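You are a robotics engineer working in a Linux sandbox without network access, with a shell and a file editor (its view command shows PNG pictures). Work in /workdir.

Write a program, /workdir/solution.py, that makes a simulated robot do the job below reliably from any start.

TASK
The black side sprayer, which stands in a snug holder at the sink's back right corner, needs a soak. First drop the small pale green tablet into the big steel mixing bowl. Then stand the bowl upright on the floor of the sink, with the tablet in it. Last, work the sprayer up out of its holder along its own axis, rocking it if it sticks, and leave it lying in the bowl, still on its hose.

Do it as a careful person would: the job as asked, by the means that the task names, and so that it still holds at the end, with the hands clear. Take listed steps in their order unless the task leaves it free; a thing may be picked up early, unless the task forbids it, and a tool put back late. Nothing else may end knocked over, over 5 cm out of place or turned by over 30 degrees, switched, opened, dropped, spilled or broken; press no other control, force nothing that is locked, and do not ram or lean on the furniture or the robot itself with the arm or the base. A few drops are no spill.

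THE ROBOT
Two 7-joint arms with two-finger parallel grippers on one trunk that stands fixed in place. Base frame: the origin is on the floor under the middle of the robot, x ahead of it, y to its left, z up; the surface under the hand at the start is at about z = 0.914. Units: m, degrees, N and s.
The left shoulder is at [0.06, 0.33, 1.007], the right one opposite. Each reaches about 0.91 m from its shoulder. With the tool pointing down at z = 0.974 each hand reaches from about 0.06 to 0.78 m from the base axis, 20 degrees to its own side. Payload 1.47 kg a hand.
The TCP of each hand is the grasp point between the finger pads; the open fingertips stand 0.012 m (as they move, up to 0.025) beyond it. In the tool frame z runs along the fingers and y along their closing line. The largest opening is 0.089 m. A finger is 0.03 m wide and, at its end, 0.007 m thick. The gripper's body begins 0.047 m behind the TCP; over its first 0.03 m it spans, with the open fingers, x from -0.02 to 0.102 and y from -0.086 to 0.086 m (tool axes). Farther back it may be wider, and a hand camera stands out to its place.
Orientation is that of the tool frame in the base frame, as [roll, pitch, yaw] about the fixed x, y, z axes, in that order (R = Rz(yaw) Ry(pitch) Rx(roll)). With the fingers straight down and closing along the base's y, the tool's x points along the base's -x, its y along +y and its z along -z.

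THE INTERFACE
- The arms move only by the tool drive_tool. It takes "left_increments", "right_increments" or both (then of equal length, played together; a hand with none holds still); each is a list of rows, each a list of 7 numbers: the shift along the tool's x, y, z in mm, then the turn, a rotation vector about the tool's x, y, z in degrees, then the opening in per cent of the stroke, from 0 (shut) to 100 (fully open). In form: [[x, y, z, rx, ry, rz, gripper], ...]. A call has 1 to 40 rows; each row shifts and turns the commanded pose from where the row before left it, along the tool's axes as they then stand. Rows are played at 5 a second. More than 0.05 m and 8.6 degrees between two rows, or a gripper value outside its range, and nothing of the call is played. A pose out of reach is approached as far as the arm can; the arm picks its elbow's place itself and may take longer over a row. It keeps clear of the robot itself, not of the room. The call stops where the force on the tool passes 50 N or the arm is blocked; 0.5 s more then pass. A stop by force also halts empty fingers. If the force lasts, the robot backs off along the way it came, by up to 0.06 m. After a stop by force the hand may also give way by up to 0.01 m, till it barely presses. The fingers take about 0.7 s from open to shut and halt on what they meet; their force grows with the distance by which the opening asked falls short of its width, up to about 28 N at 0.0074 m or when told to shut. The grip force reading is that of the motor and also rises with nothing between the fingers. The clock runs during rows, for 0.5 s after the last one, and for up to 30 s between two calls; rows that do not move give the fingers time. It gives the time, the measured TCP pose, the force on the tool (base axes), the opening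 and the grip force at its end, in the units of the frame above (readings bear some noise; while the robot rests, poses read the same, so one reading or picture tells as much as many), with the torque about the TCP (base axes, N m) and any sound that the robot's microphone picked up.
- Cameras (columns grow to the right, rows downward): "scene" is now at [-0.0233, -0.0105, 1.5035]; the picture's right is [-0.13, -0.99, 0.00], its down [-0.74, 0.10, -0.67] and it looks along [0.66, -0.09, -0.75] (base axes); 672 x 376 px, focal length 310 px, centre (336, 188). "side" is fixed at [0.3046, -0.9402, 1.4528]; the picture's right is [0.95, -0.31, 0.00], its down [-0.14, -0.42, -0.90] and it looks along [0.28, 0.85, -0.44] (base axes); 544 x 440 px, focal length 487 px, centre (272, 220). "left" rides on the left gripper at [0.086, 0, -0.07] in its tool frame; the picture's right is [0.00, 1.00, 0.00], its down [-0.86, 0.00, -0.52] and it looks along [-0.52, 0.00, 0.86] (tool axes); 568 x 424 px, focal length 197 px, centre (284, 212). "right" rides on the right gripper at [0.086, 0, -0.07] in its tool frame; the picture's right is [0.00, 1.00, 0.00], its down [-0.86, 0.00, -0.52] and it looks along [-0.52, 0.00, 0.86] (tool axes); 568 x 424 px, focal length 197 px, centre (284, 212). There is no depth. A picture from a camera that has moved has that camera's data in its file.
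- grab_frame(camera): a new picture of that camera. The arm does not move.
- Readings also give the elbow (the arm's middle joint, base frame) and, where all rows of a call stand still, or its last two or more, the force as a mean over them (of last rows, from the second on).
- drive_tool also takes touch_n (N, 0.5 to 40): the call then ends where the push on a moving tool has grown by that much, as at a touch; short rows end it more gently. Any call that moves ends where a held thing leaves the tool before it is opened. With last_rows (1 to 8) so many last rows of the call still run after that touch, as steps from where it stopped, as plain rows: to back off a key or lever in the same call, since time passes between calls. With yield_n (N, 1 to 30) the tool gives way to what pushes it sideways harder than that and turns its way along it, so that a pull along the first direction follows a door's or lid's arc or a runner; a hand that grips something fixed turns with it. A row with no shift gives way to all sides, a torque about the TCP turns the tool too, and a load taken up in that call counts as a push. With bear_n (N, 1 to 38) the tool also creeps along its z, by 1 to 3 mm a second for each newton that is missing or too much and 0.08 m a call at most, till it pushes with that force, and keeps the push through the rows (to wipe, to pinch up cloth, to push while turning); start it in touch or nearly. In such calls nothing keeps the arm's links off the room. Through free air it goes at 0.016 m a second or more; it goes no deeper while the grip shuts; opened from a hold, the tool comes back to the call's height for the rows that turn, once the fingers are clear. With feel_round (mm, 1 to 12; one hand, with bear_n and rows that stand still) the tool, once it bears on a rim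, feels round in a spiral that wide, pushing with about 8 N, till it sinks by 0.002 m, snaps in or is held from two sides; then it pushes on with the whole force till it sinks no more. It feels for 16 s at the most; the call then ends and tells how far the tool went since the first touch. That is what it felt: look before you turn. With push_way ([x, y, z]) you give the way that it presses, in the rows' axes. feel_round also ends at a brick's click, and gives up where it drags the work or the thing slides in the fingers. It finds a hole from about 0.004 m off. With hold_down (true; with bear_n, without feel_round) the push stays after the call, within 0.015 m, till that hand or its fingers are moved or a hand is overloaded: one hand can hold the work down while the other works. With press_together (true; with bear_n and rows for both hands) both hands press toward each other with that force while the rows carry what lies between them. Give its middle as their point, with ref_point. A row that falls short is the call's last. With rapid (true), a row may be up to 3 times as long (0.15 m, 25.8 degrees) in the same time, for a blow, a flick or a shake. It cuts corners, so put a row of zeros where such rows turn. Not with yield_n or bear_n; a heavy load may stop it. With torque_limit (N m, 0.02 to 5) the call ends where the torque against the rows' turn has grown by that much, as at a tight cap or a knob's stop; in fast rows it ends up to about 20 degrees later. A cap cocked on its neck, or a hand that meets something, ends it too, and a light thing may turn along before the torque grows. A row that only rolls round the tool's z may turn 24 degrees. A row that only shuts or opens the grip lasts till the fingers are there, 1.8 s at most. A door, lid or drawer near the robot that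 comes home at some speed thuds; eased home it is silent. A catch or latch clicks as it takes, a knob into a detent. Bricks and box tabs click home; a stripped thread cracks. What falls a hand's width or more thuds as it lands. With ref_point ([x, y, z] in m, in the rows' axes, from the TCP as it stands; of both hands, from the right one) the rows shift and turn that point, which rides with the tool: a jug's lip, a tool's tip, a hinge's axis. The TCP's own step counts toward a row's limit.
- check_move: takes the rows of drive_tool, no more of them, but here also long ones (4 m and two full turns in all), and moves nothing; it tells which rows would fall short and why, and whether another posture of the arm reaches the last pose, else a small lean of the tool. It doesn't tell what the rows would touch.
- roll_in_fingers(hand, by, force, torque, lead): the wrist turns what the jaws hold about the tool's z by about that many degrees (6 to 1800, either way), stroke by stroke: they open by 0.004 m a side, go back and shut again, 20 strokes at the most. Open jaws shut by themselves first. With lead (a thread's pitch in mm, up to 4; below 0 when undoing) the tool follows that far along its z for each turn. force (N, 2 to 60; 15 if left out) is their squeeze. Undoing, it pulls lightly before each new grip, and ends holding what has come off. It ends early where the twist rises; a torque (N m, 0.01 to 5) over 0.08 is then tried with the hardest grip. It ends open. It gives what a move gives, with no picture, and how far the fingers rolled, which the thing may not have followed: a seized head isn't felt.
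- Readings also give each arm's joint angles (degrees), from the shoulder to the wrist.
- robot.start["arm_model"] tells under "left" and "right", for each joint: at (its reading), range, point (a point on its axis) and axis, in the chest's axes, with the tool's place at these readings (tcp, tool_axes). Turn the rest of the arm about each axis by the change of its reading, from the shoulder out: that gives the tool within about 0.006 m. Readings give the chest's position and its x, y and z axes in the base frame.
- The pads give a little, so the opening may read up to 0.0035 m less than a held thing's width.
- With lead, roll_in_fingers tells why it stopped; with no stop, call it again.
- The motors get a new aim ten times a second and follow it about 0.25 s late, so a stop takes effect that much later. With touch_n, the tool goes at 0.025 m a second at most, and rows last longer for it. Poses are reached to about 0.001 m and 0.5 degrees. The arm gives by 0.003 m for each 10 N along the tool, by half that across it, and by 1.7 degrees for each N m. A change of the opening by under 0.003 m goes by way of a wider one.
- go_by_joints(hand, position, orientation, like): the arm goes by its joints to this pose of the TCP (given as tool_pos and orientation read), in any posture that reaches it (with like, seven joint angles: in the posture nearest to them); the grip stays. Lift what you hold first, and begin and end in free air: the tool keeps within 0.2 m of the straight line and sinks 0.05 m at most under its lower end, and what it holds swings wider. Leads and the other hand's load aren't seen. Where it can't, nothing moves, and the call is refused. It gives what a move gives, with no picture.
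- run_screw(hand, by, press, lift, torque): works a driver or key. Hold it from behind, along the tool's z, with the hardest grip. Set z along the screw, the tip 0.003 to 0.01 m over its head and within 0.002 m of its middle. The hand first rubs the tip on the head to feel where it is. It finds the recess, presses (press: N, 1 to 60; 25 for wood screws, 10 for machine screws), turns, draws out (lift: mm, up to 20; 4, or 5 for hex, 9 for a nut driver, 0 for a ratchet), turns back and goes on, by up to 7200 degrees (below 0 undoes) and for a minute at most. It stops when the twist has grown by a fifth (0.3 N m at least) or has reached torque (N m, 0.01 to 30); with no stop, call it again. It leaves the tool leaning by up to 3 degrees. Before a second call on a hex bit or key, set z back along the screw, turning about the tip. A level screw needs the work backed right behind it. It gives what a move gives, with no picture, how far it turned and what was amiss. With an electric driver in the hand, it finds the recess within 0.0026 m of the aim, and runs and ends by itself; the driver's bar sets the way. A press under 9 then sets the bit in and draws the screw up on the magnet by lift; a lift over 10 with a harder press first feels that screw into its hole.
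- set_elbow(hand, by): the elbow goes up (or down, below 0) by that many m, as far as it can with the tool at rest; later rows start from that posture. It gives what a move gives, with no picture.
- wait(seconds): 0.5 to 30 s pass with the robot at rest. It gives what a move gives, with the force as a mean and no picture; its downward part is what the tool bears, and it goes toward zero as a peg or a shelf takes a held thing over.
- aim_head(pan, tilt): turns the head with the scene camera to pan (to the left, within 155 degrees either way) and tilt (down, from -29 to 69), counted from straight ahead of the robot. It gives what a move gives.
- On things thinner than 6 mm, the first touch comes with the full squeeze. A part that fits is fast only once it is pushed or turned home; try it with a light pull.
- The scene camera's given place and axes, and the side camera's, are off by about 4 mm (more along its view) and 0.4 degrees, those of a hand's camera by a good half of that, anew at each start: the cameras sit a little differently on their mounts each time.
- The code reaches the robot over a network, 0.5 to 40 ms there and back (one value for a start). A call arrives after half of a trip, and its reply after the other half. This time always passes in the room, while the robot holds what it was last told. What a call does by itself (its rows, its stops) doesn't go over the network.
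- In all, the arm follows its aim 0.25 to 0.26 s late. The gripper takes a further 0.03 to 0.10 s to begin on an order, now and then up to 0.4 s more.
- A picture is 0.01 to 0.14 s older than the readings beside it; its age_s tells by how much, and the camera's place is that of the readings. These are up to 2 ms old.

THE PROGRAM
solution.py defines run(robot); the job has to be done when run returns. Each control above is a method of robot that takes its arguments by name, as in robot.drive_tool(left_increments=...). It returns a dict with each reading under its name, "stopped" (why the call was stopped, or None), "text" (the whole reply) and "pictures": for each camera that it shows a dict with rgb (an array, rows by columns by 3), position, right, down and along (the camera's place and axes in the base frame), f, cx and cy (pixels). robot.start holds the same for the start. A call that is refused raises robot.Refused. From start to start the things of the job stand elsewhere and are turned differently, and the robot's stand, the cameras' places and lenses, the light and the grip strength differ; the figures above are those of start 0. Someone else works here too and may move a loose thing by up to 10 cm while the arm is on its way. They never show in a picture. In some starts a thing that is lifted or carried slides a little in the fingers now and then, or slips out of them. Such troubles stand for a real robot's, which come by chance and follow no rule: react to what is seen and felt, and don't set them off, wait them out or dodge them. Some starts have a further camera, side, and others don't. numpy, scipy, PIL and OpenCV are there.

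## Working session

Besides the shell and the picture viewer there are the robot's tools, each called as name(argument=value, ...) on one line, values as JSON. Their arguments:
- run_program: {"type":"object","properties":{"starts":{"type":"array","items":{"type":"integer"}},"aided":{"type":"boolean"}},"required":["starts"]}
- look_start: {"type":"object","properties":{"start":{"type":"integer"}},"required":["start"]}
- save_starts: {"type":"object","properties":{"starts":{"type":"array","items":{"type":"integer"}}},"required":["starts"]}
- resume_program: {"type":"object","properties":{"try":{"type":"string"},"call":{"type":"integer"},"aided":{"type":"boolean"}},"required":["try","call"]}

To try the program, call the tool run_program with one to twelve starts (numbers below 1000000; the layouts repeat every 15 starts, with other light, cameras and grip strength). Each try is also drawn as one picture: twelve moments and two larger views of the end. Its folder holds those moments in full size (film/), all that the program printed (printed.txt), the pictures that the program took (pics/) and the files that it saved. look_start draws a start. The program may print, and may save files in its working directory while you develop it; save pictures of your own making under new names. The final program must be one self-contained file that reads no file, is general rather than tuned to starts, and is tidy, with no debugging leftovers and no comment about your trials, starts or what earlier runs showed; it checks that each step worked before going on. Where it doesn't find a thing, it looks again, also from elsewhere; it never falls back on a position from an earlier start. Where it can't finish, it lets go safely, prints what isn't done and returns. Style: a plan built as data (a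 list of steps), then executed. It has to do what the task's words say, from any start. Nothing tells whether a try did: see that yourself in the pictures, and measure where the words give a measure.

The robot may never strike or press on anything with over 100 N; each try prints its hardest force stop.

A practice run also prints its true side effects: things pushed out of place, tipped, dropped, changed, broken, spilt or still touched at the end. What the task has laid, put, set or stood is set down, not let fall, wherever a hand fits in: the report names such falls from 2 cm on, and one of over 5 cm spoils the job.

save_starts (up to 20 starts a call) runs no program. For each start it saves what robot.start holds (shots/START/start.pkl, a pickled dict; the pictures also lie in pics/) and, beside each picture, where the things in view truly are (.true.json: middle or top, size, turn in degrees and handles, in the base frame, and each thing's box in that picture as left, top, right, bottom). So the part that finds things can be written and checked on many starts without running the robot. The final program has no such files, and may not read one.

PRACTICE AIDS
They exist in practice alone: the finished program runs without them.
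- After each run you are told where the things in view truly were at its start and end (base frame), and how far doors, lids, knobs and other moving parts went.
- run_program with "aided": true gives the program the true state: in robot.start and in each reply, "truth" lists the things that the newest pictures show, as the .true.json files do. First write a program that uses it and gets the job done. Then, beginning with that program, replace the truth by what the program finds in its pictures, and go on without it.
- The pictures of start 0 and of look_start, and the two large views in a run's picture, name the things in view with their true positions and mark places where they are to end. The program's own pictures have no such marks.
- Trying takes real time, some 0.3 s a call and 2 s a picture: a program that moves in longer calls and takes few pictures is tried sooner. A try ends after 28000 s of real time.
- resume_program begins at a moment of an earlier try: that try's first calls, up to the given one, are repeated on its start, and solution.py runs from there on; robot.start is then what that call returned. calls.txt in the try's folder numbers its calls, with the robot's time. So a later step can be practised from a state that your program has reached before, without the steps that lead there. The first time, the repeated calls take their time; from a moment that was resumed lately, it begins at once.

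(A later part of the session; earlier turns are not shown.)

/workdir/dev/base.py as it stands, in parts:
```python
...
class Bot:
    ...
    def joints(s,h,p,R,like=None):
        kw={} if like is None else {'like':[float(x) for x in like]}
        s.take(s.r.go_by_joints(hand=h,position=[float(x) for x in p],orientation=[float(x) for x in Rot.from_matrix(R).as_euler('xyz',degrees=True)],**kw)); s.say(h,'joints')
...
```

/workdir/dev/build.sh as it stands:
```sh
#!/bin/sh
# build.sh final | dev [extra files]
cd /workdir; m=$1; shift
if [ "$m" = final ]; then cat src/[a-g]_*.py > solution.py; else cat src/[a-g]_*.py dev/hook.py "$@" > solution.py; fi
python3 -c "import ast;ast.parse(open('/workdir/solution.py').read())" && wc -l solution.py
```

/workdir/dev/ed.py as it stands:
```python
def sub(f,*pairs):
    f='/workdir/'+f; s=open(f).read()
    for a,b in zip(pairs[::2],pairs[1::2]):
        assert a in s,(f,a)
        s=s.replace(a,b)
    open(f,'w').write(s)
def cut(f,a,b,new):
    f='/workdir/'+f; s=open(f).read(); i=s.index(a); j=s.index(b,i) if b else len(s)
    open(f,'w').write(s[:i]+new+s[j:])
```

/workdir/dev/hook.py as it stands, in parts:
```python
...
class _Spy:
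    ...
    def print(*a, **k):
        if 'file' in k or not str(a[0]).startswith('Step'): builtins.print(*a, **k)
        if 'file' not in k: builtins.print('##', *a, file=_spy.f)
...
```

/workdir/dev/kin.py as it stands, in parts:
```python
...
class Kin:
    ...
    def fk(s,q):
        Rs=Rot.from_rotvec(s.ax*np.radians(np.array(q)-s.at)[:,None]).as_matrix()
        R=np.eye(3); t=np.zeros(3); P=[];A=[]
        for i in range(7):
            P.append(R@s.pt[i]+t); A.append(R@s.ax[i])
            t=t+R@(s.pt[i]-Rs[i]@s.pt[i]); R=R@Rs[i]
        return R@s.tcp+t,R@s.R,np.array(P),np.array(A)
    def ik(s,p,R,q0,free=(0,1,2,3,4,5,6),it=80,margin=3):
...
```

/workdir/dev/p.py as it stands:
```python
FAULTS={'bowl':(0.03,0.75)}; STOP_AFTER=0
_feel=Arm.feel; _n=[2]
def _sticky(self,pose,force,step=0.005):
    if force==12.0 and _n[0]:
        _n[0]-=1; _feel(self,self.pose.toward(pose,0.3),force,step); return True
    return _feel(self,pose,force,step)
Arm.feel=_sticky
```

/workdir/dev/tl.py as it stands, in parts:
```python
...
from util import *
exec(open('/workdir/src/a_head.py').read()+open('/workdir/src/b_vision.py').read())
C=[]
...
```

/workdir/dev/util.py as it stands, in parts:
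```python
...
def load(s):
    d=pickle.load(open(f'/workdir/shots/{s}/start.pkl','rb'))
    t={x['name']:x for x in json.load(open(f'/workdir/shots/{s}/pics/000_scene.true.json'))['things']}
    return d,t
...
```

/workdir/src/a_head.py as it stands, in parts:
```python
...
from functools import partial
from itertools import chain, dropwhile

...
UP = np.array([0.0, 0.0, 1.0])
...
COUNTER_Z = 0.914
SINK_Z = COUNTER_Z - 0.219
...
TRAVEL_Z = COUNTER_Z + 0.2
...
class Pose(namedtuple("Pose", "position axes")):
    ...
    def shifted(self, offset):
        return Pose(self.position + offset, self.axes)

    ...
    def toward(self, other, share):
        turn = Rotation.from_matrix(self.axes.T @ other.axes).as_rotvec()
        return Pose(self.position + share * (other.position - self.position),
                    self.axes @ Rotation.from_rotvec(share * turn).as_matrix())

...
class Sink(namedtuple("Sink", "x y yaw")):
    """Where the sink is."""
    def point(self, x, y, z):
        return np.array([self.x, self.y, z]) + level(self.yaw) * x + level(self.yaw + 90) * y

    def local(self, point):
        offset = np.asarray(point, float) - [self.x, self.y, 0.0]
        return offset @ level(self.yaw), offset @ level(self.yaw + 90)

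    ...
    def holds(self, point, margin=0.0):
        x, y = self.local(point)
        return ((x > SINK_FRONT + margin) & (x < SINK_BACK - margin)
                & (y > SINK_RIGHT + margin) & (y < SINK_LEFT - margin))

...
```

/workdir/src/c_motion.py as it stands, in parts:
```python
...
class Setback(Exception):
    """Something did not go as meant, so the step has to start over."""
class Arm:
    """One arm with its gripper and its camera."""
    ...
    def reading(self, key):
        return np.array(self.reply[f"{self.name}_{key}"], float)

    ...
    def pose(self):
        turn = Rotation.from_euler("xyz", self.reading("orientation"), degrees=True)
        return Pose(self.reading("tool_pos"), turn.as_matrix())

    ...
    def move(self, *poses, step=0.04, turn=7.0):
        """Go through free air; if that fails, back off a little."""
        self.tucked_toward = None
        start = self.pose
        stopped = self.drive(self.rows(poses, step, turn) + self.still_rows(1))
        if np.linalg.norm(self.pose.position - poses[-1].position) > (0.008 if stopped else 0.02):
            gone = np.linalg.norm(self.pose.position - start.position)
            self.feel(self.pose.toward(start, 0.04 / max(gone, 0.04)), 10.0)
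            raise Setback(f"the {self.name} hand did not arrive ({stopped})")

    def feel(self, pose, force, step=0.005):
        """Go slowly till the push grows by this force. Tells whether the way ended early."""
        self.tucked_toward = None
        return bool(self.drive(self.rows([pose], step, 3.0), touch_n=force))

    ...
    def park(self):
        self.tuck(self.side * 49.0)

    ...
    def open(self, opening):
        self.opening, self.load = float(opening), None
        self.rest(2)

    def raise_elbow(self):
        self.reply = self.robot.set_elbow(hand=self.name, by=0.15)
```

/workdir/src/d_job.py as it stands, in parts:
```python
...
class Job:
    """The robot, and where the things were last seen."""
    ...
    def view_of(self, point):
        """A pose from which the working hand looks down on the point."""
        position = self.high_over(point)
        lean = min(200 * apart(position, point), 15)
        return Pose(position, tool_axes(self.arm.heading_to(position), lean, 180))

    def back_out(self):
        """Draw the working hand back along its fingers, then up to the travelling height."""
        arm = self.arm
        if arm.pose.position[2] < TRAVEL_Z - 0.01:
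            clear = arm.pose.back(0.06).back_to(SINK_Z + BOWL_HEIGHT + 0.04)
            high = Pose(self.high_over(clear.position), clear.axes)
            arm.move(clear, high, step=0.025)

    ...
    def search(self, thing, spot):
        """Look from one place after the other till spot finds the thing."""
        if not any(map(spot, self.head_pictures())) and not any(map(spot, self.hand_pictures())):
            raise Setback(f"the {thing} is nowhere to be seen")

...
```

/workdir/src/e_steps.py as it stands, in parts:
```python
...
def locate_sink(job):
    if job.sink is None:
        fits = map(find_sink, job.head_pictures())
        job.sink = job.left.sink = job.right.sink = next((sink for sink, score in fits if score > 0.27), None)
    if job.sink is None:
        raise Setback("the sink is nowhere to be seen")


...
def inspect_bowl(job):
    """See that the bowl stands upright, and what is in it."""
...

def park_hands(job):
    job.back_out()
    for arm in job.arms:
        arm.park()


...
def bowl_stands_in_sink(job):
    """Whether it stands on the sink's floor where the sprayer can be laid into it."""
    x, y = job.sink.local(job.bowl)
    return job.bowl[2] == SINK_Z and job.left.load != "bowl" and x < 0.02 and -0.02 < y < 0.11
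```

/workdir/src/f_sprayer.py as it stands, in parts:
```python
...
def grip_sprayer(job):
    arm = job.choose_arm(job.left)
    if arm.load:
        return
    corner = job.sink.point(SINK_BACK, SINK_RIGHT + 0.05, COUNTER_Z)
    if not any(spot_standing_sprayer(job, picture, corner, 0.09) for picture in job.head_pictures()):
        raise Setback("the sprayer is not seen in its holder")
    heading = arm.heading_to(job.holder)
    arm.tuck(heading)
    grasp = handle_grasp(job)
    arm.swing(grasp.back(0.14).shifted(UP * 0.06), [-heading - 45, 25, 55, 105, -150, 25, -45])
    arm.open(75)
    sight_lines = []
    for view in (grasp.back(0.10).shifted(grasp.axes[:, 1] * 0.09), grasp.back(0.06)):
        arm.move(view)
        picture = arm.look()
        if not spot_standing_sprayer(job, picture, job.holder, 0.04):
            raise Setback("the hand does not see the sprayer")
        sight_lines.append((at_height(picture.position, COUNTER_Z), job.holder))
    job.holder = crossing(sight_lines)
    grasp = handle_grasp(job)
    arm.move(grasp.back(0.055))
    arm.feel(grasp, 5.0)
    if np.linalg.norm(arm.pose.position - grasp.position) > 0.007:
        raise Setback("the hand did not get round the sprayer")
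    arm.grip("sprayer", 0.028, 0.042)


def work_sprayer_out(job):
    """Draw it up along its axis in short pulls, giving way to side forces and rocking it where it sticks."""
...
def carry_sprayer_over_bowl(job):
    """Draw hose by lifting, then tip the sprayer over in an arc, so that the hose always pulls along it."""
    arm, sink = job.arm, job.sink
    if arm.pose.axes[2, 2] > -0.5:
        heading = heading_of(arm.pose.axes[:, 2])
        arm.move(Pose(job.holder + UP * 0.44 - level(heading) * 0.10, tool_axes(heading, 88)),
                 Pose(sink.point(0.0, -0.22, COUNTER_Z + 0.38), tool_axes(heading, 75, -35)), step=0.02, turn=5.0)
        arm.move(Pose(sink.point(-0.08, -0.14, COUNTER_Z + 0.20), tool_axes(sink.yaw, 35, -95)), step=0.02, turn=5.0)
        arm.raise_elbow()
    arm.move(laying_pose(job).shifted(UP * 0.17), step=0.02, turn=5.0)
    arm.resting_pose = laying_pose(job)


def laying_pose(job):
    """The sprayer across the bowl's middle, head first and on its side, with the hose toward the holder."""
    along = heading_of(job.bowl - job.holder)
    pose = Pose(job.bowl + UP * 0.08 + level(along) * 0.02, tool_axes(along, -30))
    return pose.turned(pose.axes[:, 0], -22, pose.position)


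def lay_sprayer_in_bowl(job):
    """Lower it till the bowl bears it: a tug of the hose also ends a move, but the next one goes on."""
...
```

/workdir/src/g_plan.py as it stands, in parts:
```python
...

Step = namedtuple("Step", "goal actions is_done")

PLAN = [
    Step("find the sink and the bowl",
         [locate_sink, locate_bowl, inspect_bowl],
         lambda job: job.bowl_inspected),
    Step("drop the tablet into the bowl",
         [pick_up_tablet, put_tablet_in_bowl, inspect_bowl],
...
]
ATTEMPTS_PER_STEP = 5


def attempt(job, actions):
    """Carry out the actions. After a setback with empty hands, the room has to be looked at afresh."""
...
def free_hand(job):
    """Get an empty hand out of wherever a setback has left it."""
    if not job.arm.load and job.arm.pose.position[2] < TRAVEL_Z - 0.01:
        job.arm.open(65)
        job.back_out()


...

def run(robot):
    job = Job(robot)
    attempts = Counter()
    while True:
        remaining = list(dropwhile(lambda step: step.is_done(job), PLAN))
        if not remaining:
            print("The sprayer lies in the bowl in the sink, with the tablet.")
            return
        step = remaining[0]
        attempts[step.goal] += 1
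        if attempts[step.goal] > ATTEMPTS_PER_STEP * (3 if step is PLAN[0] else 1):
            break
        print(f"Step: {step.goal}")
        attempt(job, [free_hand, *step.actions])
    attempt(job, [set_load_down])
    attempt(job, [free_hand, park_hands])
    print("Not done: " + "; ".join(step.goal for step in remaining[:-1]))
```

```bash
cd /workdir; python3 - <<'EOF'
import sys; sys.path.insert(0,'/workdir/dev')
from util import *
from kin import *
K=Kin(load(0)[0],'left')
for a,b in (([-99.6, 38.5, 125.4, 121.6, -54.1, 57.2, -40.7],[-9,-20,17,126,1,38,-76]),([-93.4, 23.7, 123.3, 107.2, -88.3, 35.0, -71.0],[-22,-14,31,113,-48,9,-88])):
    a=np.array(a); p,R,_,_=K.fk(a); b,e=K.ik(p,R,b)
    print([ (np.round((K.fk(a+(b-a)*t)[0]-p)*1000).tolist(), round(np.degrees(Rot.from_matrix(R.T@K.fk(a+(b-a)*t)[1]).magnitude()))) for t in (.25,.5,.75)])
EOF
awk '/Step: lay/{f=1} f' runs/028_start87/log.txt | grep " l [dsg]" | sed 's/ F .* J / J /' | cut -c1-78 | sed -n '18,24p;30,40p'
echo; awk '/Step: lay/{f=1} f' runs/031_start3/log.txt | grep " l [dsg]" | sed 's/ F .* J / J /' | cut -c1-78 | sed -n '4,10p;14p;17p;21,28p;34,40p'
cat > dev/x8.py <<'EOF'
def _dev_run(robot):
    job=Job(robot); arm=job.arm=job.left; arm.opening=0.; arm.load='sprayer'
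    job.sink=arm.sink=Sink(0.64,0.41,0); job.bowl=np.array([0.621,0.446,SINK_Z]); job.holder=np.array([0.905,0.081,COUNTER_Z]); job.right.tucked_toward=-49.0
    arm.move(laying_pose(job).shifted(UP * 0.17), step=0.02, turn=5.0)
    arm.raise_elbow()
    lay_sprayer_in_bowl(job); inspect_bowl(job); park_hands(job)
EOF
sh dev/build.sh dev dev/x8.py
```

```text
[([-9.0, -42.0, -151.0], 20), ([-16.0, -30.0, -197.0], 27), ([-1.0, -11.0, -135.0], 19)]
[([27.0, -30.0, -108.0], 12), ([34.0, -35.0, -144.0], 15), ([28.0, -24.0, -103.0], 11)]
94 173.4 l d 567 203 1114 | -145 -3 -85 J -86 37 122 118 -58 62 -30
95 174.6 l s 567 203 1115 | -145 -3 -85 J -114 21 138 120 -38 48 -43 left hand
96 178.6 l d 612 393 945 | 158 -30 -51 J -67 44 64 92 -2 72 -65
97 179.9 l d 610 400 944 | 158 -30 -51 J -67 44 64 91 -2 73 -65
99 182.3 l d 608 396 885 | 158 -30 -51 J -66 47 60 96 -4 65 -68
101 183.9 l d 608 397 875 | 158 -30 -51 J -66 48 60 96 -4 65 -68
102 187.0 l dt 610 393 843 | 158 -30 -51 J -64 50 58 97 -6 61 -69 stopped in r
108 197.0 l dt 618 378 789 | 157 -32 -51 J -60 56 54 97 -7 56 -71 stopped in r
109 198.5 l dt 618 376 784 | 157 -33 -51 J -60 57 54 97 -7 55 -72 stopped in r
110 200.0 l d 619 376 784 | 157 -33 -51 J -60 57 54 97 -6 56 -72
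111 204.1 l d 552 437 1114 | 157 -32 -51 J -77 32 70 78 9 96 -66
112 207.4 l d 553 383 1114 | -180 -14 6 J -97 -35 67 103 38 80 -27
114 210.2 l g 348 361 1249 | 180 -0 6 J -6 -25 0 93 0 112 -0
115 211.8 l g 250 549 1249 | -180 0 49 J -47 -25 -1 92 -1 112 1

88 157.8 l g 617 230 1090 | -180 75 -180 J -4 -10 13 127 -145 14 -29
89 158.9 l d 617 230 1090 | -180 75 -180 J -4 -10 13 127 -145 14 -29
90 162.5 l d 657 321 1020 | -180 75 -180 J 93 -47 -87 131 -151 36 -69
92 164.3 l d 694 228 1011 | 178 75 179 J 115 -46 -95 124 -146 46 -69
94 165.8 l d 692 230 1008 | -179 75 -180 J 114 -46 -94 125 -148 46 -68
95 168.5 l dt 744 229 993 | -179 75 -180 J 125 -51 -103 113 -149 44 -71
96 169.8 l d 744 229 994 | -179 75 -179 J 125 -51 -103 113 -149 44 -71
100 177.4 l d 745 229 1000 | -180 75 -180 J 125 -50 -103 113 -148 44 -71
103 183.6 l d 745 229 1005 | -179 75 -179 J 125 -50 -102 113 -147 43 -71
107 195.1 l d 490 327 1294 | -115 52 -110 J 67 -68 -33 135 -88 53 -89
108 199.3 l d 410 405 1113 | -145 -3 -86 J 53 -75 -36 142 -54 75 -54
109 200.9 l s 410 405 1112 | -145 -3 -86 J -1 -52 -11 147 -4 50 -94 left hand 
110 204.6 l d 450 594 946 | 158 -30 -51 J -10 30 -47 92 40 101 -120
111 205.9 l d 450 596 945 | 158 -30 -51 J -10 30 -47 92 40 101 -120
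113 208.6 l d 453 597 886 | 158 -30 -51 J -11 34 -44 96 42 95 -124
115 210.2 l d 450 597 875 | 159 -30 -51 J -11 34 -44 97 42 93 -125
116 214.4 l dt 452 594 826 | 158 -31 -51 J -12 39 -43 98 46 90 -129 stopped in
122 226.2 l d 400 642 1114 | 158 -32 -51 J -29 30 -43 62 40 129 -116
123 230.3 l d 400 582 1114 | 180 -12 36 J -11 -22 -20 117 -9 72 7
125 232.1 l g 293 503 1248 | 180 -0 37 J -38 -25 0 93 0 112 -0
126 233.1 l g 250 549 1249 | 180 0 49 J -47 -25 -1 93 -0 112 0
1080 solution.py
```

resume_program(try="032_start101", call=94, aided=true)

```text
start 101: the program ran to its end; ended at 213 s after 20 calls; force stops 0; side effects: none; picture: runs/039_start101/film.png
truly, at the start (base frame, m): dishwasher tablet middle [0.604, -0.566, 0.921], turned 164.0 degrees; steel mixing bowl middle [0.752, -0.236, 0.976], turned -131.0 degrees; sink top [0.64, 0.4, 0.695], turned -90.0 degrees; side sprayer middle [0.917, 0.089, 0.999], turned -90.0 degrees; sponge middle [0.535, -0.79, 0.93]
truly, at the end (base frame, m): dishwasher tablet middle [0.64, 0.453, 0.706], turned -167.0 degrees; steel mixing bowl middle [0.621, 0.446, 0.757], turned -126.0 degrees; sink top [0.64, 0.4, 0.695], turned -90.0 degrees; side sprayer middle [0.629, 0.415, 0.757], turned 59.0 degrees
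truly, parts that move: sprayer trigger slides from 0 (shut) to 5 (open) mm: -0 at the start, -0 to -0 on the way, -0 at the end; soap pump slides from 0 (shut) to 14 (open) mm: -0 at the start, -0 to -0 on the way, -0 at the end
```

```bash
cd /workdir; r=$(ls -d runs/* | tail -1); echo $r; grep " l [dsg]" $r/log.txt | sed 's/ F .* J / J /' | cut -c1-78; python3 dev/sm.py ${r#runs/}
```

```text
runs/039_start101
1 178.4 l d 610 457 945 | 158 -30 -52 J -73 63 81 81 -26 84 -56
2 180.2 l s 611 458 946 | 158 -30 -52 J -41 33 21 81 22 83 -86 left hand out o
3 181.5 l d 608 462 944 | 158 -30 -52 J -42 33 21 81 22 84 -87
5 184.0 l d 607 461 886 | 158 -30 -52 J -41 36 20 86 22 77 -89
7 185.6 l d 606 462 875 | 158 -30 -52 J -42 36 20 88 22 74 -90
8 189.6 l dt 610 456 832 | 158 -31 -52 J -40 40 20 89 22 70 -92 stopped in row
9 191.7 l dt 612 452 814 | 158 -31 -52 J -40 42 20 89 22 68 -93 stopped in row
10 193.5 l dt 614 450 804 | 158 -32 -52 J -40 44 20 88 22 67 -94 stopped in ro
11 195.2 l dt 616 448 796 | 158 -32 -52 J -40 45 20 88 23 67 -94 stopped in ro
12 196.8 l dt 618 446 790 | 158 -32 -52 J -40 46 20 88 22 66 -94 stopped in ro
13 198.4 l dt 619 444 783 | 158 -32 -52 J -39 47 20 87 22 66 -95 stopped in ro
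14 199.8 l dt 620 443 779 | 158 -32 -52 J -39 48 20 87 22 66 -95 stopped in ro
15 201.2 l d 618 445 778 | 158 -32 -53 J -40 48 20 87 22 66 -95
16 205.3 l d 549 509 1116 | 158 -32 -53 J -49 29 21 61 25 110 -83
17 208.9 l d 552 446 1113 | -180 -14 13 J -40 -6 25 104 3 69 -2
19 210.7 l g 342 397 1249 | -180 -0 13 J -13 -25 -0 93 -0 112 0
20 212.9 l g 251 548 1249 | -180 -0 49 J -47 -25 -1 93 -1 112 1
039_start101 spr r 0.032 z 0.757 yaw 59.0 tilt 117; bowl tilt 0 | link 0.134 counter pt 10 call 15 | Fmax 5 | leant 0 | setbacks 0 | sounds 0
```

```bash
cd /workdir; python3 - <<'EOF'
exec(open('dev/ed.py').read())
sub('src/c_motion.py',
'''        self.reply = self.robot.set_elbow(hand=self.name, by=0.15)
''','''        """Not with the upper arm turned over, where this would lead to the ends of the shoulder's joints."""
        if abs(self.reading("joint angles")[2]) < 95:
            self.reply = self.robot.set_elbow(hand=self.name, by=0.15)
''',
'"""Go through free air; if that fails, back off a little."""','"""Go through free air; if something is in the way, back off a little."""',
'''            gone = np.linalg.norm(self.pose.position - start.position)
            self.feel(self.pose.toward(start, 0.04 / max(gone, 0.04)), 10.0)
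            raise Setback(f"the {self.name} hand did not arrive ({stopped})")
''','''            if stopped:
                gone = np.linalg.norm(self.pose.position - start.position)
                self.feel(self.pose.toward(start, 0.04 / max(gone, 0.04)), 10.0)
            raise Setback(f"the {self.name} hand did not arrive ({stopped or 'out of reach'})")
''')
sub('src/f_sprayer.py','''    arm.resting_pose = laying_pose(job)
''','''    arm.raise_elbow()
    arm.resting_pose = laying_pose(job)
''')
sub('src/d_job.py','''    def back_out(self):''','''    def hand_is_low(self):
        """Whether the working hand is too low for the arm to be swung by its joints."""
        position = self.arm.pose.position
        return position[2] < (COUNTER_Z + 0.09 if self.sink.holds(position, 0.06) else TRAVEL_Z - 0.01)

    def back_out(self):''','''        if arm.pose.position[2] < TRAVEL_Z - 0.01:
            clear''','''        if self.hand_is_low():
            clear''')
sub('src/g_plan.py','if not job.arm.load and job.arm.pose.position[2] < TRAVEL_Z - 0.01:','if not job.arm.load and job.sink is not None and job.hand_is_low():')
sub('src/e_steps.py','''def park_hands(job):
    job.back_out()
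''','''def park_hands(job):
''',
'''    x, y = job.sink.local(job.bowl)
    return job.bowl[2] == SINK_Z and job.left.load != "bowl" and x < 0.02 and -0.02 < y < 0.11
''','''    if job.bowl is None or job.bowl[2] != SINK_Z or job.left.load == "bowl":
        return False
    x, y = job.sink.local(job.bowl)
    return x < 0.02 and -0.02 < y < 0.11
''')
cut('src/g_plan.py','def run(robot):',None,'''def open_steps(job):
    return [step for step in PLAN if not step.is_done(job)]


def run(robot):
    job = Job(robot)
    attempts = Counter()
    while open_steps(job):
        step = open_steps(job)[0]
        if attempts[step.goal] == step.attempts:
            for actions in ([set_load_down], [free_hand, park_hands]):
                attempt(job, actions)
            print("Not done, or not seen to be done: " + "; ".join(step.goal for step in open_steps(job)))
            return
        attempts[step.goal] += 1
        print(f"Step: {step.goal}")
        attempt(job, [free_hand, *step.actions])
    print("The sprayer lies in the bowl in the sink, with the tablet.")
''')
sub('src/g_plan.py','Step = namedtuple("Step", "goal actions is_done")','Step = namedtuple("Step", "goal actions is_done attempts", defaults=[5])',
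'lambda job: job.bowl_inspected),','lambda job: job.bowl_inspected, attempts=15),','ATTEMPTS_PER_STEP = 5\n','')
sub('src/a_head.py','chain, dropwhile','chain')
EOF
cat > dev/x8.py <<'EOF'
_init=Job.__init__
def _i(job,robot):
    _init(job,robot); job.arm=job.left; job.sink=job.left.sink=job.right.sink=Sink(0.64,0.41,0)
Job.__init__=_i
EOF
sh dev/build.sh dev dev/x8.py
```

```text
1088 solution.py
```

resume_program(try="032_start101", call=111, aided=true)

```text
start 101: the program ran to its end; ended at 270 s after 49 calls; force stops 0; side effects: none; picture: runs/040_start101/film.png
truly, at the start (base frame, m): dishwasher tablet middle [0.604, -0.566, 0.921], turned 164.0 degrees; steel mixing bowl middle [0.752, -0.236, 0.976], turned -131.0 degrees; sink top [0.64, 0.4, 0.695], turned -90.0 degrees; side sprayer middle [0.917, 0.089, 0.999], turned -90.0 degrees; sponge middle [0.535, -0.79, 0.93]
truly, at the end (base frame, m): dishwasher tablet middle [0.64, 0.452, 0.706], turned -167.0 degrees; steel mixing bowl middle [0.621, 0.445, 0.757], turned -126.0 degrees; sink top [0.64, 0.4, 0.695], turned -90.0 degrees; side sprayer middle [0.632, 0.415, 0.757], turned 59.0 degrees
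truly, parts that move: sprayer trigger slides from 0 (shut) to 5 (open) mm: -0 at the start, -0 to -0 on the way, -0 at the end; soap pump slides from 0 (shut) to 14 (open) mm: -0 at the start, -0 to -0 on the way, -0 at the end; tap lever turns from 0 (shut) to 56 (open) degrees: 0 at the start, 0 to 0 on the way, 0 at the end; tap temperature dial turns from 0 (shut) to 75 (open) degrees: 0 at the start, 0 to 0 on the way, 0 at the end; dishwasher power button slides from 0 (shut) to 3 (open) mm: -0 at the start, -0 to -0 on the way, -0 at the end
The sprayer lies in the bowl in the sink, with the tablet.
```

```bash
cd /workdir; r=$(ls -d runs/* | tail -1); echo $r; grep -v TRUE $r/log.txt | sed 's/ F .* J / J /' | cut -c1-150
```

```text
runs/040_start101
## Step: find the sink and the bowl
1 208.9 l g 334 427 1249 | 180 0 19 J -20 -24 0 92 0 112 -0
2 210.4 l g 250 549 1249 | 180 -0 49 J -47 -25 -1 93 -0 112 1
3 211.1 r g 251 -549 1249 | -180 -0 -49 J -47 -25 -1 93 -1 112 1
4 211.9 r g 251 -549 1249 | -180 -0 -49 J -47 -25 -1 93 -1 112 1
6 PIC 1 scene
    find_bowl [0.388 0.072 0.914] 0.37
    find_bowl [0.628 0.454 0.695] 0.52
7 214.9 l g 344 391 1249 | -180 0 12 J -12 -24 -0 92 -0 112 0
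8 217.8 l d 552 453 1115 | 180 -15 14 J -12 -7 -2 105 -0 67 0
9 PIC 2 left
    find_bowl [0.622 0.446 0.695] 0.51
    sprayer_lies_in True
## Step: drop the tablet into the bowl
10 219.7 l g 341 400 1249 | 180 -0 14 J -12 -25 -1 93 -1 112 1
11 221.1 l g 250 549 1249 | -180 0 49 J -47 -24 -1 92 -1 112 1
13 PIC 3 scene
    find_green_tablets 
    find_green_tablets 
    find_green_tablets 
15 PIC 4 scene
    find_green_tablets [0.636 0.448 0.699] 28 0.86
    find_green_tablets 
    find_green_tablets [0.64  0.45  0.695] 28 0.86
17 PIC 5 scene
    find_green_tablets 
    find_green_tablets 
    find_green_tablets 
19 PIC 6 scene
    find_green_tablets 
    find_green_tablets 
    find_green_tablets 
21 PIC 7 scene
    find_green_tablets 
    find_green_tablets 
    find_green_tablets 
22 230.2 r g 343 -394 1249 | 180 -0 -13 J -12 -25 -0 93 -0 112 0
23 232.8 r d 541 -439 1112 | -180 0 -13 J -12 4 -1 88 0 88 -0
24 PIC 8 right
    find_green_tablets 
    find_green_tablets 
    find_green_tablets 
25 234.2 r g 342 -395 1249 | -180 -0 -13 J -12 -25 -1 93 -0 112 0
26 235.6 r g 330 -222 1249 | 180 0 22 J 21 -24 1 92 0 112 -0
27 238.1 r d 540 -144 1114 | 180 -0 22 J 20 8 2 83 -0 89 -0
28 PIC 9 right
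    find_green_tablets 
    find_green_tablets 
    find_green_tablets 
29 239.6 r g 330 -226 1249 | -180 -0 21 J 19 -25 1 93 1 112 -1
30 240.5 r g 344 -271 1249 | -180 0 12 J 11 -25 0 92 0 112 0
31 243.8 r d 742 -189 1114 | 180 -20 12 J 11 33 1 55 -1 73 0
32 PIC 10 right
    find_green_tablets 
    find_green_tablets 
    find_green_tablets 
33 245.9 r g 344 -271 1249 | -180 -0 12 J 10 -25 1 93 0 112 -0
34 247.2 r g 346 -378 1249 | -180 0 -9 J -9 -25 -0 92 -0 112 -0
35 250.6 r d 721 -442 1114 | 180 -16 -10 J -9 30 -1 57 0 77 -0
36 PIC 11 right
    find_green_tablets 
    find_green_tablets 
    find_green_tablets 
37 252.5 r g 346 -378 1248 | 180 -0 -10 J -8 -25 -1 93 -0 112 1
38 254.1 r g 250 -549 1249 | -180 -0 -49 J -47 -25 -1 93 -0 112 1
39 256.0 l g 342 262 1249 | -180 0 -14 J 13 -25 0 93 0 112 -0
40 258.6 l d 550 212 1112 | -180 -2 -13 J 12 4 1 88 -0 86 0
41 PIC 12 left
    find_green_tablets 
    find_green_tablets 
    find_green_tablets 
42 260.0 l g 341 262 1250 | 180 -0 -14 J 12 -25 1 93 1 112 -1
43 261.6 l g 313 472 1249 | 180 -0 29 J -28 -25 -1 93 -0 112 0
44 264.4 l d 552 611 1114 | -180 -2 30 J -28 19 -3 69 1 90 -1
45 PIC 13 left
    find_green_tablets [0.64  0.454 0.699] 13 0.18
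46 266.8 l d 549 444 1115 | 180 -14 13 J -18 -7 5 104 1 68 -0
47 PIC 14 left
    find_bowl [0.622 0.446 0.695] 0.58
    sprayer_lies_in True
## Step: take the hands clear
48 268.7 l g 342 396 1249 | 180 -0 13 J -13 -25 0 93 0 112 -0
49 270.1 l g 250 549 1249 | -180 0 49 J -47 -24 -1 92 -0 112 0
## The sprayer lies in the bowl in the sink, with the tablet.
```

```bash
cd /workdir; cat > dev/x9.py <<'EOF'
def _dev_run(robot):
    import time
    rng = np.random.default_rng(time.time_ns())
    _swing = Arm.swing
    def swing(self, pose, like):
        if like[4] < -100:
            d = rng.choice(DS); like = [like[0] - 0.8 * d, like[1] + 0.2 * d, like[2] + d, *like[3:]]; print('d', d)
        _swing(self, pose, like)
    Arm.swing = swing
    job=Job(robot); locate_sink(job); job.bowl=job.sink.point(-0.025,0.04,SINK_Z); arm=job.left
    try:
        grip_sprayer(job); work_sprayer_out(job); carry_sprayer_over_bowl(job)
        arm.move(laying_pose(job).shifted(UP*0.01),step=0.012); arm.open(70); job.back_out(); arm.move(job.view_of(job.bowl)); arm.park()
    except Setback as e: print('Setback',e)
EOF
echo "DS=[-40,-25,20]" > dev/p.py; sh dev/build.sh dev dev/x9.py dev/p.py
cat > dev/jt.py <<'EOF'
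import sys,glob,re
o=[]
for r in sorted(sum([glob.glob('/workdir/runs/%s*'%a) for a in sys.argv[1:]],[])):
    try: L=[l for l in open(r+'/log.txt') if re.match(r'\d+ \S+ l ',l)]
    except Exception: continue
    Z=lambda l:float(l.split()[6]); top=[i for i,l in enumerate(L) if Z(l)>1280]
    if not top: print(r,'no carry'); continue
    k=top[-1]; g=max(i for i in range(k) if ' l g ' in L[i]); J=lambda l:','.join(re.search(r' J ((?:-?\d+ ?){7})',l)[1].split())
    low=min(range(k,len(L)),key=lambda i:Z(L[i]))
    o.append('%s %s %s | %s | %s | %s'%(' '.join(L[k-1].split()[4:6]),r[14:].replace('start',''),J(L[g]),J(L[k-1]),J(L[k]),J(L[low])))
print('\n'.join(sorted(o)))
EOF
```

```text
1099 solution.py
```

run_program(starts=[3,18,33,4,19,34,12,27,13,28,1,0], aided=true)

```text
start 3: the program ran to its end; ended at 73 s after 33 calls; force stops 0; side effects: none; picture: runs/041_start3/film.png
truly, at the start (base frame, m): dishwasher tablet middle [0.292, -0.349, 0.921], turned 48.0 degrees; steel mixing bowl middle [0.558, -0.216, 0.976], turned -8.0 degrees; sink top [0.49, 0.55, 0.695], turned -90.0 degrees; side sprayer middle [0.768, 0.239, 0.999], turned -90.0 degrees
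truly, at the end (base frame, m): dishwasher tablet middle [0.292, -0.349, 0.921], turned 48.0 degrees; steel mixing bowl middle [0.558, -0.216, 0.976], turned -8.0 degrees; sink top [0.49, 0.55, 0.695], turned -90.0 degrees; side sprayer middle [0.486, 0.554, 0.738], turned 61.0 degrees; sponge middle [0.385, -0.64, 0.93]
truly, parts that move: sprayer trigger slides from 0 (shut) to 5 (open) mm: -0 at the start, -0 to -0 on the way, -0 at the end; tap lever turns from 0 (shut) to 56 (open) degrees: 0 at the start, 0 to 0 on the way, 0 at the end; tap temperature dial turns from 0 (shut) to 75 (open) degrees: 0 at the start, 0 to 0 on the way, 0 at the end; soap pump slides from 0 (shut) to 14 (open) mm: -0 at the start, -0 to -0 on the way, -0 at the end
d 20

start 18: the program ran to its end; ended at 73 s after 33 calls; force stops 0; side effects: none; picture: runs/041_start18/film.png
truly, at the start (base frame, m): dishwasher tablet middle [0.292, -0.349, 0.921], turned 48.0 degrees; steel mixing bowl middle [0.558, -0.216, 0.976], turned -8.0 degrees; sink top [0.49, 0.55, 0.695], turned -90.0 degrees; side sprayer middle [0.768, 0.239, 0.999], turned -90.0 degrees; sprayer trigger middle [0.731, 0.231, 1.032], slid to -0.0 (shut 0.0, open 0.005)
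truly, at the end (base frame, m): dishwasher tablet middle [0.292, -0.349, 0.921], turned 48.0 degrees; steel mixing bowl middle [0.558, -0.216, 0.976], turned -8.0 degrees; sink top [0.49, 0.55, 0.695], turned -90.0 degrees; side sprayer middle [0.475, 0.562, 0.738], turned 54.0 degrees; sponge middle [0.385, -0.64, 0.93]
truly, parts that move: sprayer trigger slides from 0 (shut) to 5 (open) mm: -0 at the start, -0 to -0 on the way, -0 at the end; tap lever turns from 0 (shut) to 56 (open) degrees: 0 at the start, 0 to 0 on the way, 0 at the end; tap temperature dial turns from 0 (shut) to 75 (open) degrees: 0 at the start, 0 to 0 on the way, 0 at the end; soap pump slides from 0 (shut) to 14 (open) mm: -0 at the start, -0 to -0 on the way, -0 at the end
d 20

start 33: the program ran to its end; ended at 73 s after 33 calls; force stops 0; side effects: side sprayer was let fall 3 cm into its place; picture: runs/041_start33/film.png
truly, at the start (base frame, m): dishwasher tablet middle [0.292, -0.349, 0.921], turned 48.0 degrees; steel mixing bowl middle [0.558, -0.216, 0.976], turned -8.0 degrees; sink top [0.49, 0.55, 0.695], turned -90.0 degrees; side sprayer middle [0.768, 0.239, 0.999], turned -90.0 degrees; arrow card middle [0.735, -0.038, 1.402], turned 180.0 degrees
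truly, at the end (base frame, m): dishwasher tablet middle [0.292, -0.349, 0.921], turned 48.0 degrees; steel mixing bowl middle [0.558, -0.216, 0.976], turned -8.0 degrees; sink top [0.49, 0.55, 0.695], turned -90.0 degrees; side sprayer middle [0.482, 0.563, 0.738], turned 56.0 degrees; sponge middle [0.385, -0.64, 0.93]
truly, parts that move: sprayer trigger slides from 0 (shut) to 5 (open) mm: -0 at the start, -0 to -0 on the way, -0 at the end; tap lever turns from 0 (shut) to 56 (open) degrees: 0 at the start, 0 to 0 on the way, 0 at the end; tap temperature dial turns from 0 (shut) to 75 (open) degrees: 0 at the start, 0 to 0 on the way, 0 at the end; soap pump slides from 0 (shut) to 14 (open) mm: -0 at the start, -0 to -0 on the way, -0 at the end
d 20

start 4: the program ran to its end; ended at 74 s after 35 calls; force stops 0; side effects: side sprayer was let fall 2 cm into its place; picture: runs/041_start4/film.png
truly, at the start (base frame, m): dishwasher tablet middle [0.391, -0.514, 0.921], turned 120.0 degrees; steel mixing bowl middle [0.605, -0.297, 0.976], turned -100.0 degrees; sink top [0.64, 0.5, 0.695], turned -90.0 degrees; side sprayer middle [0.917, 0.189, 0.999], turned -90.0 degrees
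truly, at the end (base frame, m): dishwasher tablet middle [0.391, -0.514, 0.921], turned 120.0 degrees; steel mixing bowl middle [0.605, -0.297, 0.976], turned -100.0 degrees; sink top [0.64, 0.5, 0.695], turned -90.0 degrees; side sprayer middle [0.639, 0.5, 0.738], turned 67.0 degrees; sponge middle [0.535, -0.69, 0.93]
truly, parts that move: sprayer trigger slides from 0 (shut) to 5 (open) mm: -0 at the start, -0 to -0 on the way, -0 at the end; tap lever turns from 0 (shut) to 56 (open) degrees: 0 at the start, 0 to 0 on the way, 0 at the end; tap temperature dial turns from 0 (shut) to 75 (open) degrees: 0 at the start, 0 to 0 on the way, 0 at the end; soap pump slides from 0 (shut) to 14 (open) mm: -0 at the start, -0 to -0 on the way, -0 at the end
d -25

start 19: the program ran to its end; ended at 73 s after 35 calls; force stops 0; side effects: side sprayer was let fall 2 cm into its place; picture: runs/041_start19/film.png
truly, at the start (base frame, m): dishwasher tablet middle [0.391, -0.514, 0.921], turned 120.0 degrees; steel mixing bowl middle [0.605, -0.297, 0.976], turned -100.0 degrees; sink top [0.64, 0.5, 0.695], turned -90.0 degrees; side sprayer middle [0.918, 0.189, 0.999], turned -90.0 degrees
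truly, at the end (base frame, m): dishwasher tablet middle [0.391, -0.514, 0.921], turned 120.0 degrees; steel mixing bowl middle [0.605, -0.297, 0.976], turned -100.0 degrees; sink top [0.64, 0.5, 0.695], turned -90.0 degrees; side sprayer middle [0.635, 0.503, 0.737], turned 55.0 degrees
truly, parts that move: sprayer trigger slides from 0 (shut) to 5 (open) mm: -0 at the start, -0 to -0 on the way, -0 at the end; tap lever turns from 0 (shut) to 56 (open) degrees: 0 at the start, 0 to 0 on the way, 0 at the end; tap temperature dial turns from 0 (shut) to 75 (open) degrees: 0 at the start, 0 to 0 on the way, 0 at the end; soap pump slides from 0 (shut) to 14 (open) mm: -0 at the start, -0 to -0 on the way, -0 at the end
d 20

start 34: the program ran to its end; ended at 74 s after 35 calls; force stops 0; side effects: side sprayer was let fall 3 cm into its place; picture: runs/041_start34/film.png
truly, at the start (base frame, m): dishwasher tablet middle [0.391, -0.514, 0.921], turned 120.0 degrees; steel mixing bowl middle [0.605, -0.297, 0.976], turned -100.0 degrees; sink top [0.64, 0.5, 0.695], turned -90.0 degrees; side sprayer middle [0.918, 0.189, 0.999], turned -90.0 degrees
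truly, at the end (base frame, m): dishwasher tablet middle [0.391, -0.514, 0.921], turned 120.0 degrees; steel mixing bowl middle [0.605, -0.297, 0.976], turned -100.0 degrees; sink top [0.64, 0.5, 0.695], turned -90.0 degrees; side sprayer middle [0.632, 0.512, 0.738], turned 57.0 degrees; sponge middle [0.535, -0.69, 0.93]
truly, parts that move: sprayer trigger slides from 0 (shut) to 5 (open) mm: -0 at the start, -0 to -0 on the way, -0 at the end; tap lever turns from 0 (shut) to 56 (open) degrees: 0 at the start, 0 to 0 on the way, 0 at the end; tap temperature dial turns from 0 (shut) to 75 (open) degrees: 0 at the start, 0 to 0 on the way, 0 at the end; soap pump slides from 0 (shut) to 14 (open) mm: -0 at the start, -0 to -0 on the way, -0 at the end
d -40

start 12: the program ran to its end; ended at 72 s after 35 calls; force stops 0; side effects: side sprayer was let fall 3 cm into its place; picture: runs/041_start12/film.png
truly, at the start (base frame, m): dishwasher tablet middle [0.394, -0.583, 0.921], turned 158.0 degrees; steel mixing bowl middle [0.624, -0.272, 0.976], turned 7.0 degrees; sink top [0.64, 0.35, 0.695], turned -90.0 degrees; side sprayer middle [0.917, 0.039, 0.999], turned -90.0 degrees
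truly, at the end (base frame, m): dishwasher tablet middle [0.394, -0.583, 0.921], turned 158.0 degrees; steel mixing bowl middle [0.624, -0.272, 0.976], turned 7.0 degrees; sink top [0.64, 0.35, 0.695], turned -90.0 degrees; side sprayer middle [0.633, 0.365, 0.738], turned 55.0 degrees
truly, parts that move: sprayer trigger slides from 0 (shut) to 5 (open) mm: -0 at the start, -0 to -0 on the way, -0 at the end; tap lever turns from 0 (shut) to 56 (open) degrees: 0 at the start, 0 to 0 on the way, 0 at the end; tap temperature dial turns from 0 (shut) to 75 (open) degrees: 0 at the start, 0 to 0 on the way, 0 at the end; soap pump slides from 0 (shut) to 14 (open) mm: -0 at the start, -0 to -0 on the way, -0 at the end
d -25

start 27: the program ran to its end; ended at 74 s after 35 calls; force stops 0; side effects: none; picture: runs/041_start27/film.png
truly, at the start (base frame, m): dishwasher tablet middle [0.394, -0.583, 0.921], turned 158.0 degrees; steel mixing bowl middle [0.624, -0.272, 0.976], turned 7.0 degrees; sink top [0.64, 0.35, 0.695], turned -90.0 degrees; side sprayer middle [0.917, 0.039, 0.999], turned -90.0 degrees
truly, at the end (base frame, m): dishwasher tablet middle [0.394, -0.583, 0.921], turned 158.0 degrees; steel mixing bowl middle [0.624, -0.272, 0.976], turned 7.0 degrees; sink top [0.64, 0.35, 0.695], turned -90.0 degrees; side sprayer middle [0.658, 0.374, 0.738], turned 57.0 degrees
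truly, parts that move: sprayer trigger slides from 0 (shut) to 5 (open) mm: -0 at the start, -0 to -0 on the way, -0 at the end; tap lever turns from 0 (shut) to 56 (open) degrees: 0 at the start, 0 to 0 on the way, 0 at the end; tap temperature dial turns from 0 (shut) to 75 (open) degrees: 0 at the start, 0 to 0 on the way, 0 at the end; soap pump slides from 0 (shut) to 14 (open) mm: -0 at the start, -0 to -0 on the way, -0 at the end
d -25

start 13: the program ran to its end; ended at 74 s after 35 calls; force stops 0; side effects: none; picture: runs/041_start13/film.png
truly, at the start (base frame, m): dishwasher tablet middle [0.377, -0.365, 0.921], turned -137.0 degrees; steel mixing bowl middle [0.596, -0.212, 0.976], turned 79.0 degrees; sink top [0.49, 0.35, 0.695], turned -90.0 degrees; side sprayer middle [0.767, 0.039, 0.999], turned -90.0 degrees; sprayer trigger middle [0.731, 0.031, 1.032], slid to -0.0 (shut 0.0, open 0.005)
truly, at the end (base frame, m): dishwasher tablet middle [0.377, -0.365, 0.921], turned -137.0 degrees; steel mixing bowl middle [0.596, -0.212, 0.976], turned 79.0 degrees; sink top [0.49, 0.35, 0.695], turned -90.0 degrees; side sprayer middle [0.482, 0.363, 0.738], turned 56.0 degrees
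truly, parts that move: sprayer trigger slides from 0 (shut) to 5 (open) mm: -0 at the start, -0 to -0 on the way, -0 at the end; tap lever turns from 0 (shut) to 56 (open) degrees: 0 at the start, 0 to 0 on the way, 0 at the end; tap temperature dial turns from 0 (shut) to 75 (open) degrees: 0 at the start, 0 to 0 on the way, 0 at the end; soap pump slides from 0 (shut) to 14 (open) mm: -0 at the start, -0 to -0 on the way, -0 at the end
d 20

start 28: the program ran to its end; ended at 72 s after 35 calls; force stops 0; side effects: side sprayer was let fall 3 cm into its place; picture: runs/041_start28/film.png
truly, at the start (base frame, m): dishwasher tablet middle [0.377, -0.365, 0.921], turned -137.0 degrees; steel mixing bowl middle [0.596, -0.212, 0.976], turned 79.0 degrees; sink top [0.49, 0.35, 0.695], turned -90.0 degrees; side sprayer middle [0.767, 0.039, 0.999], turned -90.0 degrees; sprayer trigger middle [0.731, 0.031, 1.032], slid to -0.0 (shut 0.0, open 0.005); arrow card middle [0.735, -0.238, 1.402], turned 180.0 degrees
truly, at the end (base frame, m): dishwasher tablet middle [0.377, -0.365, 0.921], turned -137.0 degrees; steel mixing bowl middle [0.596, -0.212, 0.976], turned 79.0 degrees; sink top [0.49, 0.35, 0.695], turned -90.0 degrees; side sprayer middle [0.489, 0.344, 0.738], turned 60.0 degrees
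truly, parts that move: sprayer trigger slides from 0 (shut) to 5 (open) mm: -0 at the start, -0 to -0 on the way, -0 at the end; tap lever turns from 0 (shut) to 56 (open) degrees: 0 at the start, 0 to 0 on the way, 0 at the end; tap temperature dial turns from 0 (shut) to 75 (open) degrees: 0 at the start, 0 to 0 on the way, 0 at the end; soap pump slides from 0 (shut) to 14 (open) mm: -0 at the start, -0 to -0 on the way, -0 at the end
d -40

start 1: the program ran to its end; ended at 73 s after 35 calls; force stops 0; side effects: none; picture: runs/041_start1/film.png
truly, at the start (base frame, m): dishwasher tablet middle [0.369, -0.507, 0.921], turned 42.0 degrees; steel mixing bowl middle [0.555, -0.159, 0.976], turned -42.0 degrees; sink top [0.49, 0.45, 0.695], turned -90.0 degrees; side sprayer middle [0.767, 0.139, 0.999], turned -90.0 degrees; sprayer trigger middle [0.731, 0.131, 1.032], slid to -0.0 (shut 0.0, open 0.005)
truly, at the end (base frame, m): dishwasher tablet middle [0.369, -0.507, 0.921], turned 42.0 degrees; steel mixing bowl middle [0.555, -0.159, 0.976], turned -42.0 degrees; sink top [0.49, 0.45, 0.695], turned -90.0 degrees; side sprayer middle [0.482, 0.465, 0.738], turned 55.0 degrees; sponge middle [0.385, -0.74, 0.93]
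truly, parts that move: sprayer trigger slides from 0 (shut) to 5 (open) mm: -0 at the start, -0 to -0 on the way, -0 at the end; tap lever turns from 0 (shut) to 56 (open) degrees: 0 at the start, 0 to 0 on the way, 0 at the end; tap temperature dial turns from 0 (shut) to 75 (open) degrees: 0 at the start, 0 to 0 on the way, 0 at the end; soap pump slides from 0 (shut) to 14 (open) mm: -0 at the start, -0 to -0 on the way, -0 at the end
d 20

start 0: the program ran to its end; ended at 72 s after 35 calls; force stops 0; side effects: none; picture: runs/041_start0/film.png
truly, at the start (base frame, m): dishwasher tablet middle [0.602, -0.494, 0.921], turned -158.0 degrees; steel mixing bowl middle [0.554, -0.243, 0.976], turned -42.0 degrees; sink top [0.64, 0.45, 0.695], turned -90.0 degrees; side sprayer middle [0.917, 0.139, 0.999], turned -90.0 degrees
truly, at the end (base frame, m): dishwasher tablet middle [0.602, -0.494, 0.921], turned -158.0 degrees; steel mixing bowl middle [0.554, -0.243, 0.976], turned -42.0 degrees; sink top [0.64, 0.45, 0.695], turned -90.0 degrees; side sprayer middle [0.629, 0.459, 0.738], turned 58.0 degrees
truly, parts that move: sprayer trigger slides from 0 (shut) to 5 (open) mm: -0 at the start, -0 to -0 on the way, -0 at the end; tap lever turns from 0 (shut) to 56 (open) degrees: 0 at the start, 0 to 0 on the way, 0 at the end; tap temperature dial turns from 0 (shut) to 75 (open) degrees: 0 at the start, 0 to 0 on the way, 0 at the end; soap pump slides from 0 (shut) to 14 (open) mm: -0 at the start, -0 to -0 on the way, -0 at the end
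d -40
```

```bash
cd /workdir; python3 dev/jt.py 041; python3 dev/sm.py 041 | sed 's/ spr r.*| link/ link/'
```

```text
745 31 041_28 -5,5,42,116,-108,39,-60 | -1,30,37,94,-118,40,-66 | 5,-36,19,129,-48,22,-83 | 14,25,-41,127,53,68,-121
746 229 041_3 -86,50,111,136,-132,50,-82 | -59,56,87,112,-141,46,-85 | -104,73,147,136,-93,61,-89 | -102,92,89,96,-55,93,-63
747 130 041_1 -16,-5,38,124,-119,24,-49 | -12,22,35,102,-128,31,-56 | 8,-42,3,137,-43,15,-97 | -6,32,-35,114,46,75,-125
747 229 041_18 -89,48,112,137,-132,46,-80 | -59,55,86,111,-141,44,-84 | -107,72,147,136,-91,58,-89 | -103,88,86,97,-52,90,-65
748 31 041_13 -32,9,72,118,-109,45,-62 | -15,39,58,95,-125,50,-71 | -3,-41,24,132,-38,19,-90 | 15,24,-44,129,54,68,-123
750 231 041_33 -91,47,113,137,-132,46,-79 | -59,53,85,110,-141,43,-83 | -109,72,147,136,-90,58,-90 | -103,87,85,96,-51,90,-66
890 180 041_4 7,19,5,96,-125,15,-52 | 6,48,4,60,-105,10,-75 | 6,-15,-5,118,-44,3,-102 | -24,52,-15,74,41,84,-109
896 131 041_0 -8,25,31,93,-118,27,-66 | -2,54,29,56,-111,24,-87 | -16,-15,21,116,-41,5,-98 | -24,46,-7,84,38,76,-105
896 183 041_19 -27,29,48,94,-125,26,-69 | -14,55,43,61,-120,23,-89 | -14,-15,15,120,-18,-1,-123 | -32,52,-2,72,32,80,-104
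898 31 041_27 -1,33,37,85,-114,37,-74 | 10,67,37,37,-107,32,-101 | -27,-11,39,108,-54,12,-82 | -26,43,6,89,32,68,-99
900 179 041_34 17,20,-8,93,-125,12,-49 | 11,50,-7,56,-95,5,-78 | 10,-14,-10,116,-46,3,-101 | -22,54,-19,70,44,86,-109
904 32 041_12 -3,32,38,87,-114,38,-74 | 11,71,40,31,-107,31,-106 | -26,-12,41,108,-54,14,-80 | -24,39,4,96,36,64,-99
041_start0 link 0.149 counter pt 10 call 30 | Fmax 7 | leant 0 | setbacks 0 | sounds 0
041_start1 link 0.16 counter pt 17 call 19 | Fmax 7 | leant 0 | setbacks 0 | sounds 0
041_start12 link 0.142 counter pt 7 call 19 | Fmax 5 | leant 0 | setbacks 0 | sounds 0
041_start13 link 0.161 counter pt 17 call 19 | Fmax 5 | leant 0 | setbacks 0 | sounds 0
041_start18 link 0.086 counter pt 9 call 29 | Fmax 5 | leant 0 | setbacks 0 | sounds 0
041_start19 link 0.147 counter pt 10 call 31 | Fmax 11 | leant 0 | setbacks 0 | sounds 0
041_start27 link 0.156 counter pt 7 call 19 | Fmax 12 | leant 0 | setbacks 0 | sounds 0
041_start28 link 0.159 counter pt 17 call 19 | Fmax 9 | leant 0 | setbacks 0 | sounds 0
041_start3 link 0.077 counter pt 9 call 28 | Fmax 5 | leant 0 | setbacks 0 | sounds 0
041_start33 link 0.087 counter pt 10 call 29 | Fmax 8 | leant 0 | setbacks 0 | sounds 0
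041_start34 link 0.155 counter pt 10 call 30 | Fmax 8 | leant 0 | setbacks 0 | sounds 0
041_start4 link 0.147 counter pt 10 call 30 | Fmax 12 | leant 0 | setbacks 0 | sounds 0
```

```bash
cd /workdir; python3 - <<'EOF'
exec(open('dev/ed.py').read())
cut('src/c_motion.py','    def raise_elbow',None,'''    def raise_elbow(self, lean):
        """Raise it if the shoulder is bent the way the upper arm will then lean (1 ahead, -1 back).

        With the shoulder bent the other way, its first joint would run into its end.
        """
        if self.reading("joint angles")[1] * lean > 0:
            self.reply = self.robot.set_elbow(hand=self.name, by=0.15)


''')
sub('src/f_sprayer.py','        arm.raise_elbow()\n    arm.move','        arm.raise_elbow(lean=-1)\n    arm.move','    arm.raise_elbow()\n','    arm.raise_elbow(lean=1)\n',
'[-heading - 45, 25, 55, 105, -150, 25, -45]','[-heading - 25, 20, 30, 105, -150, 25, -45]')
EOF
sh dev/build.sh dev
```

```text
1087 solution.py
```

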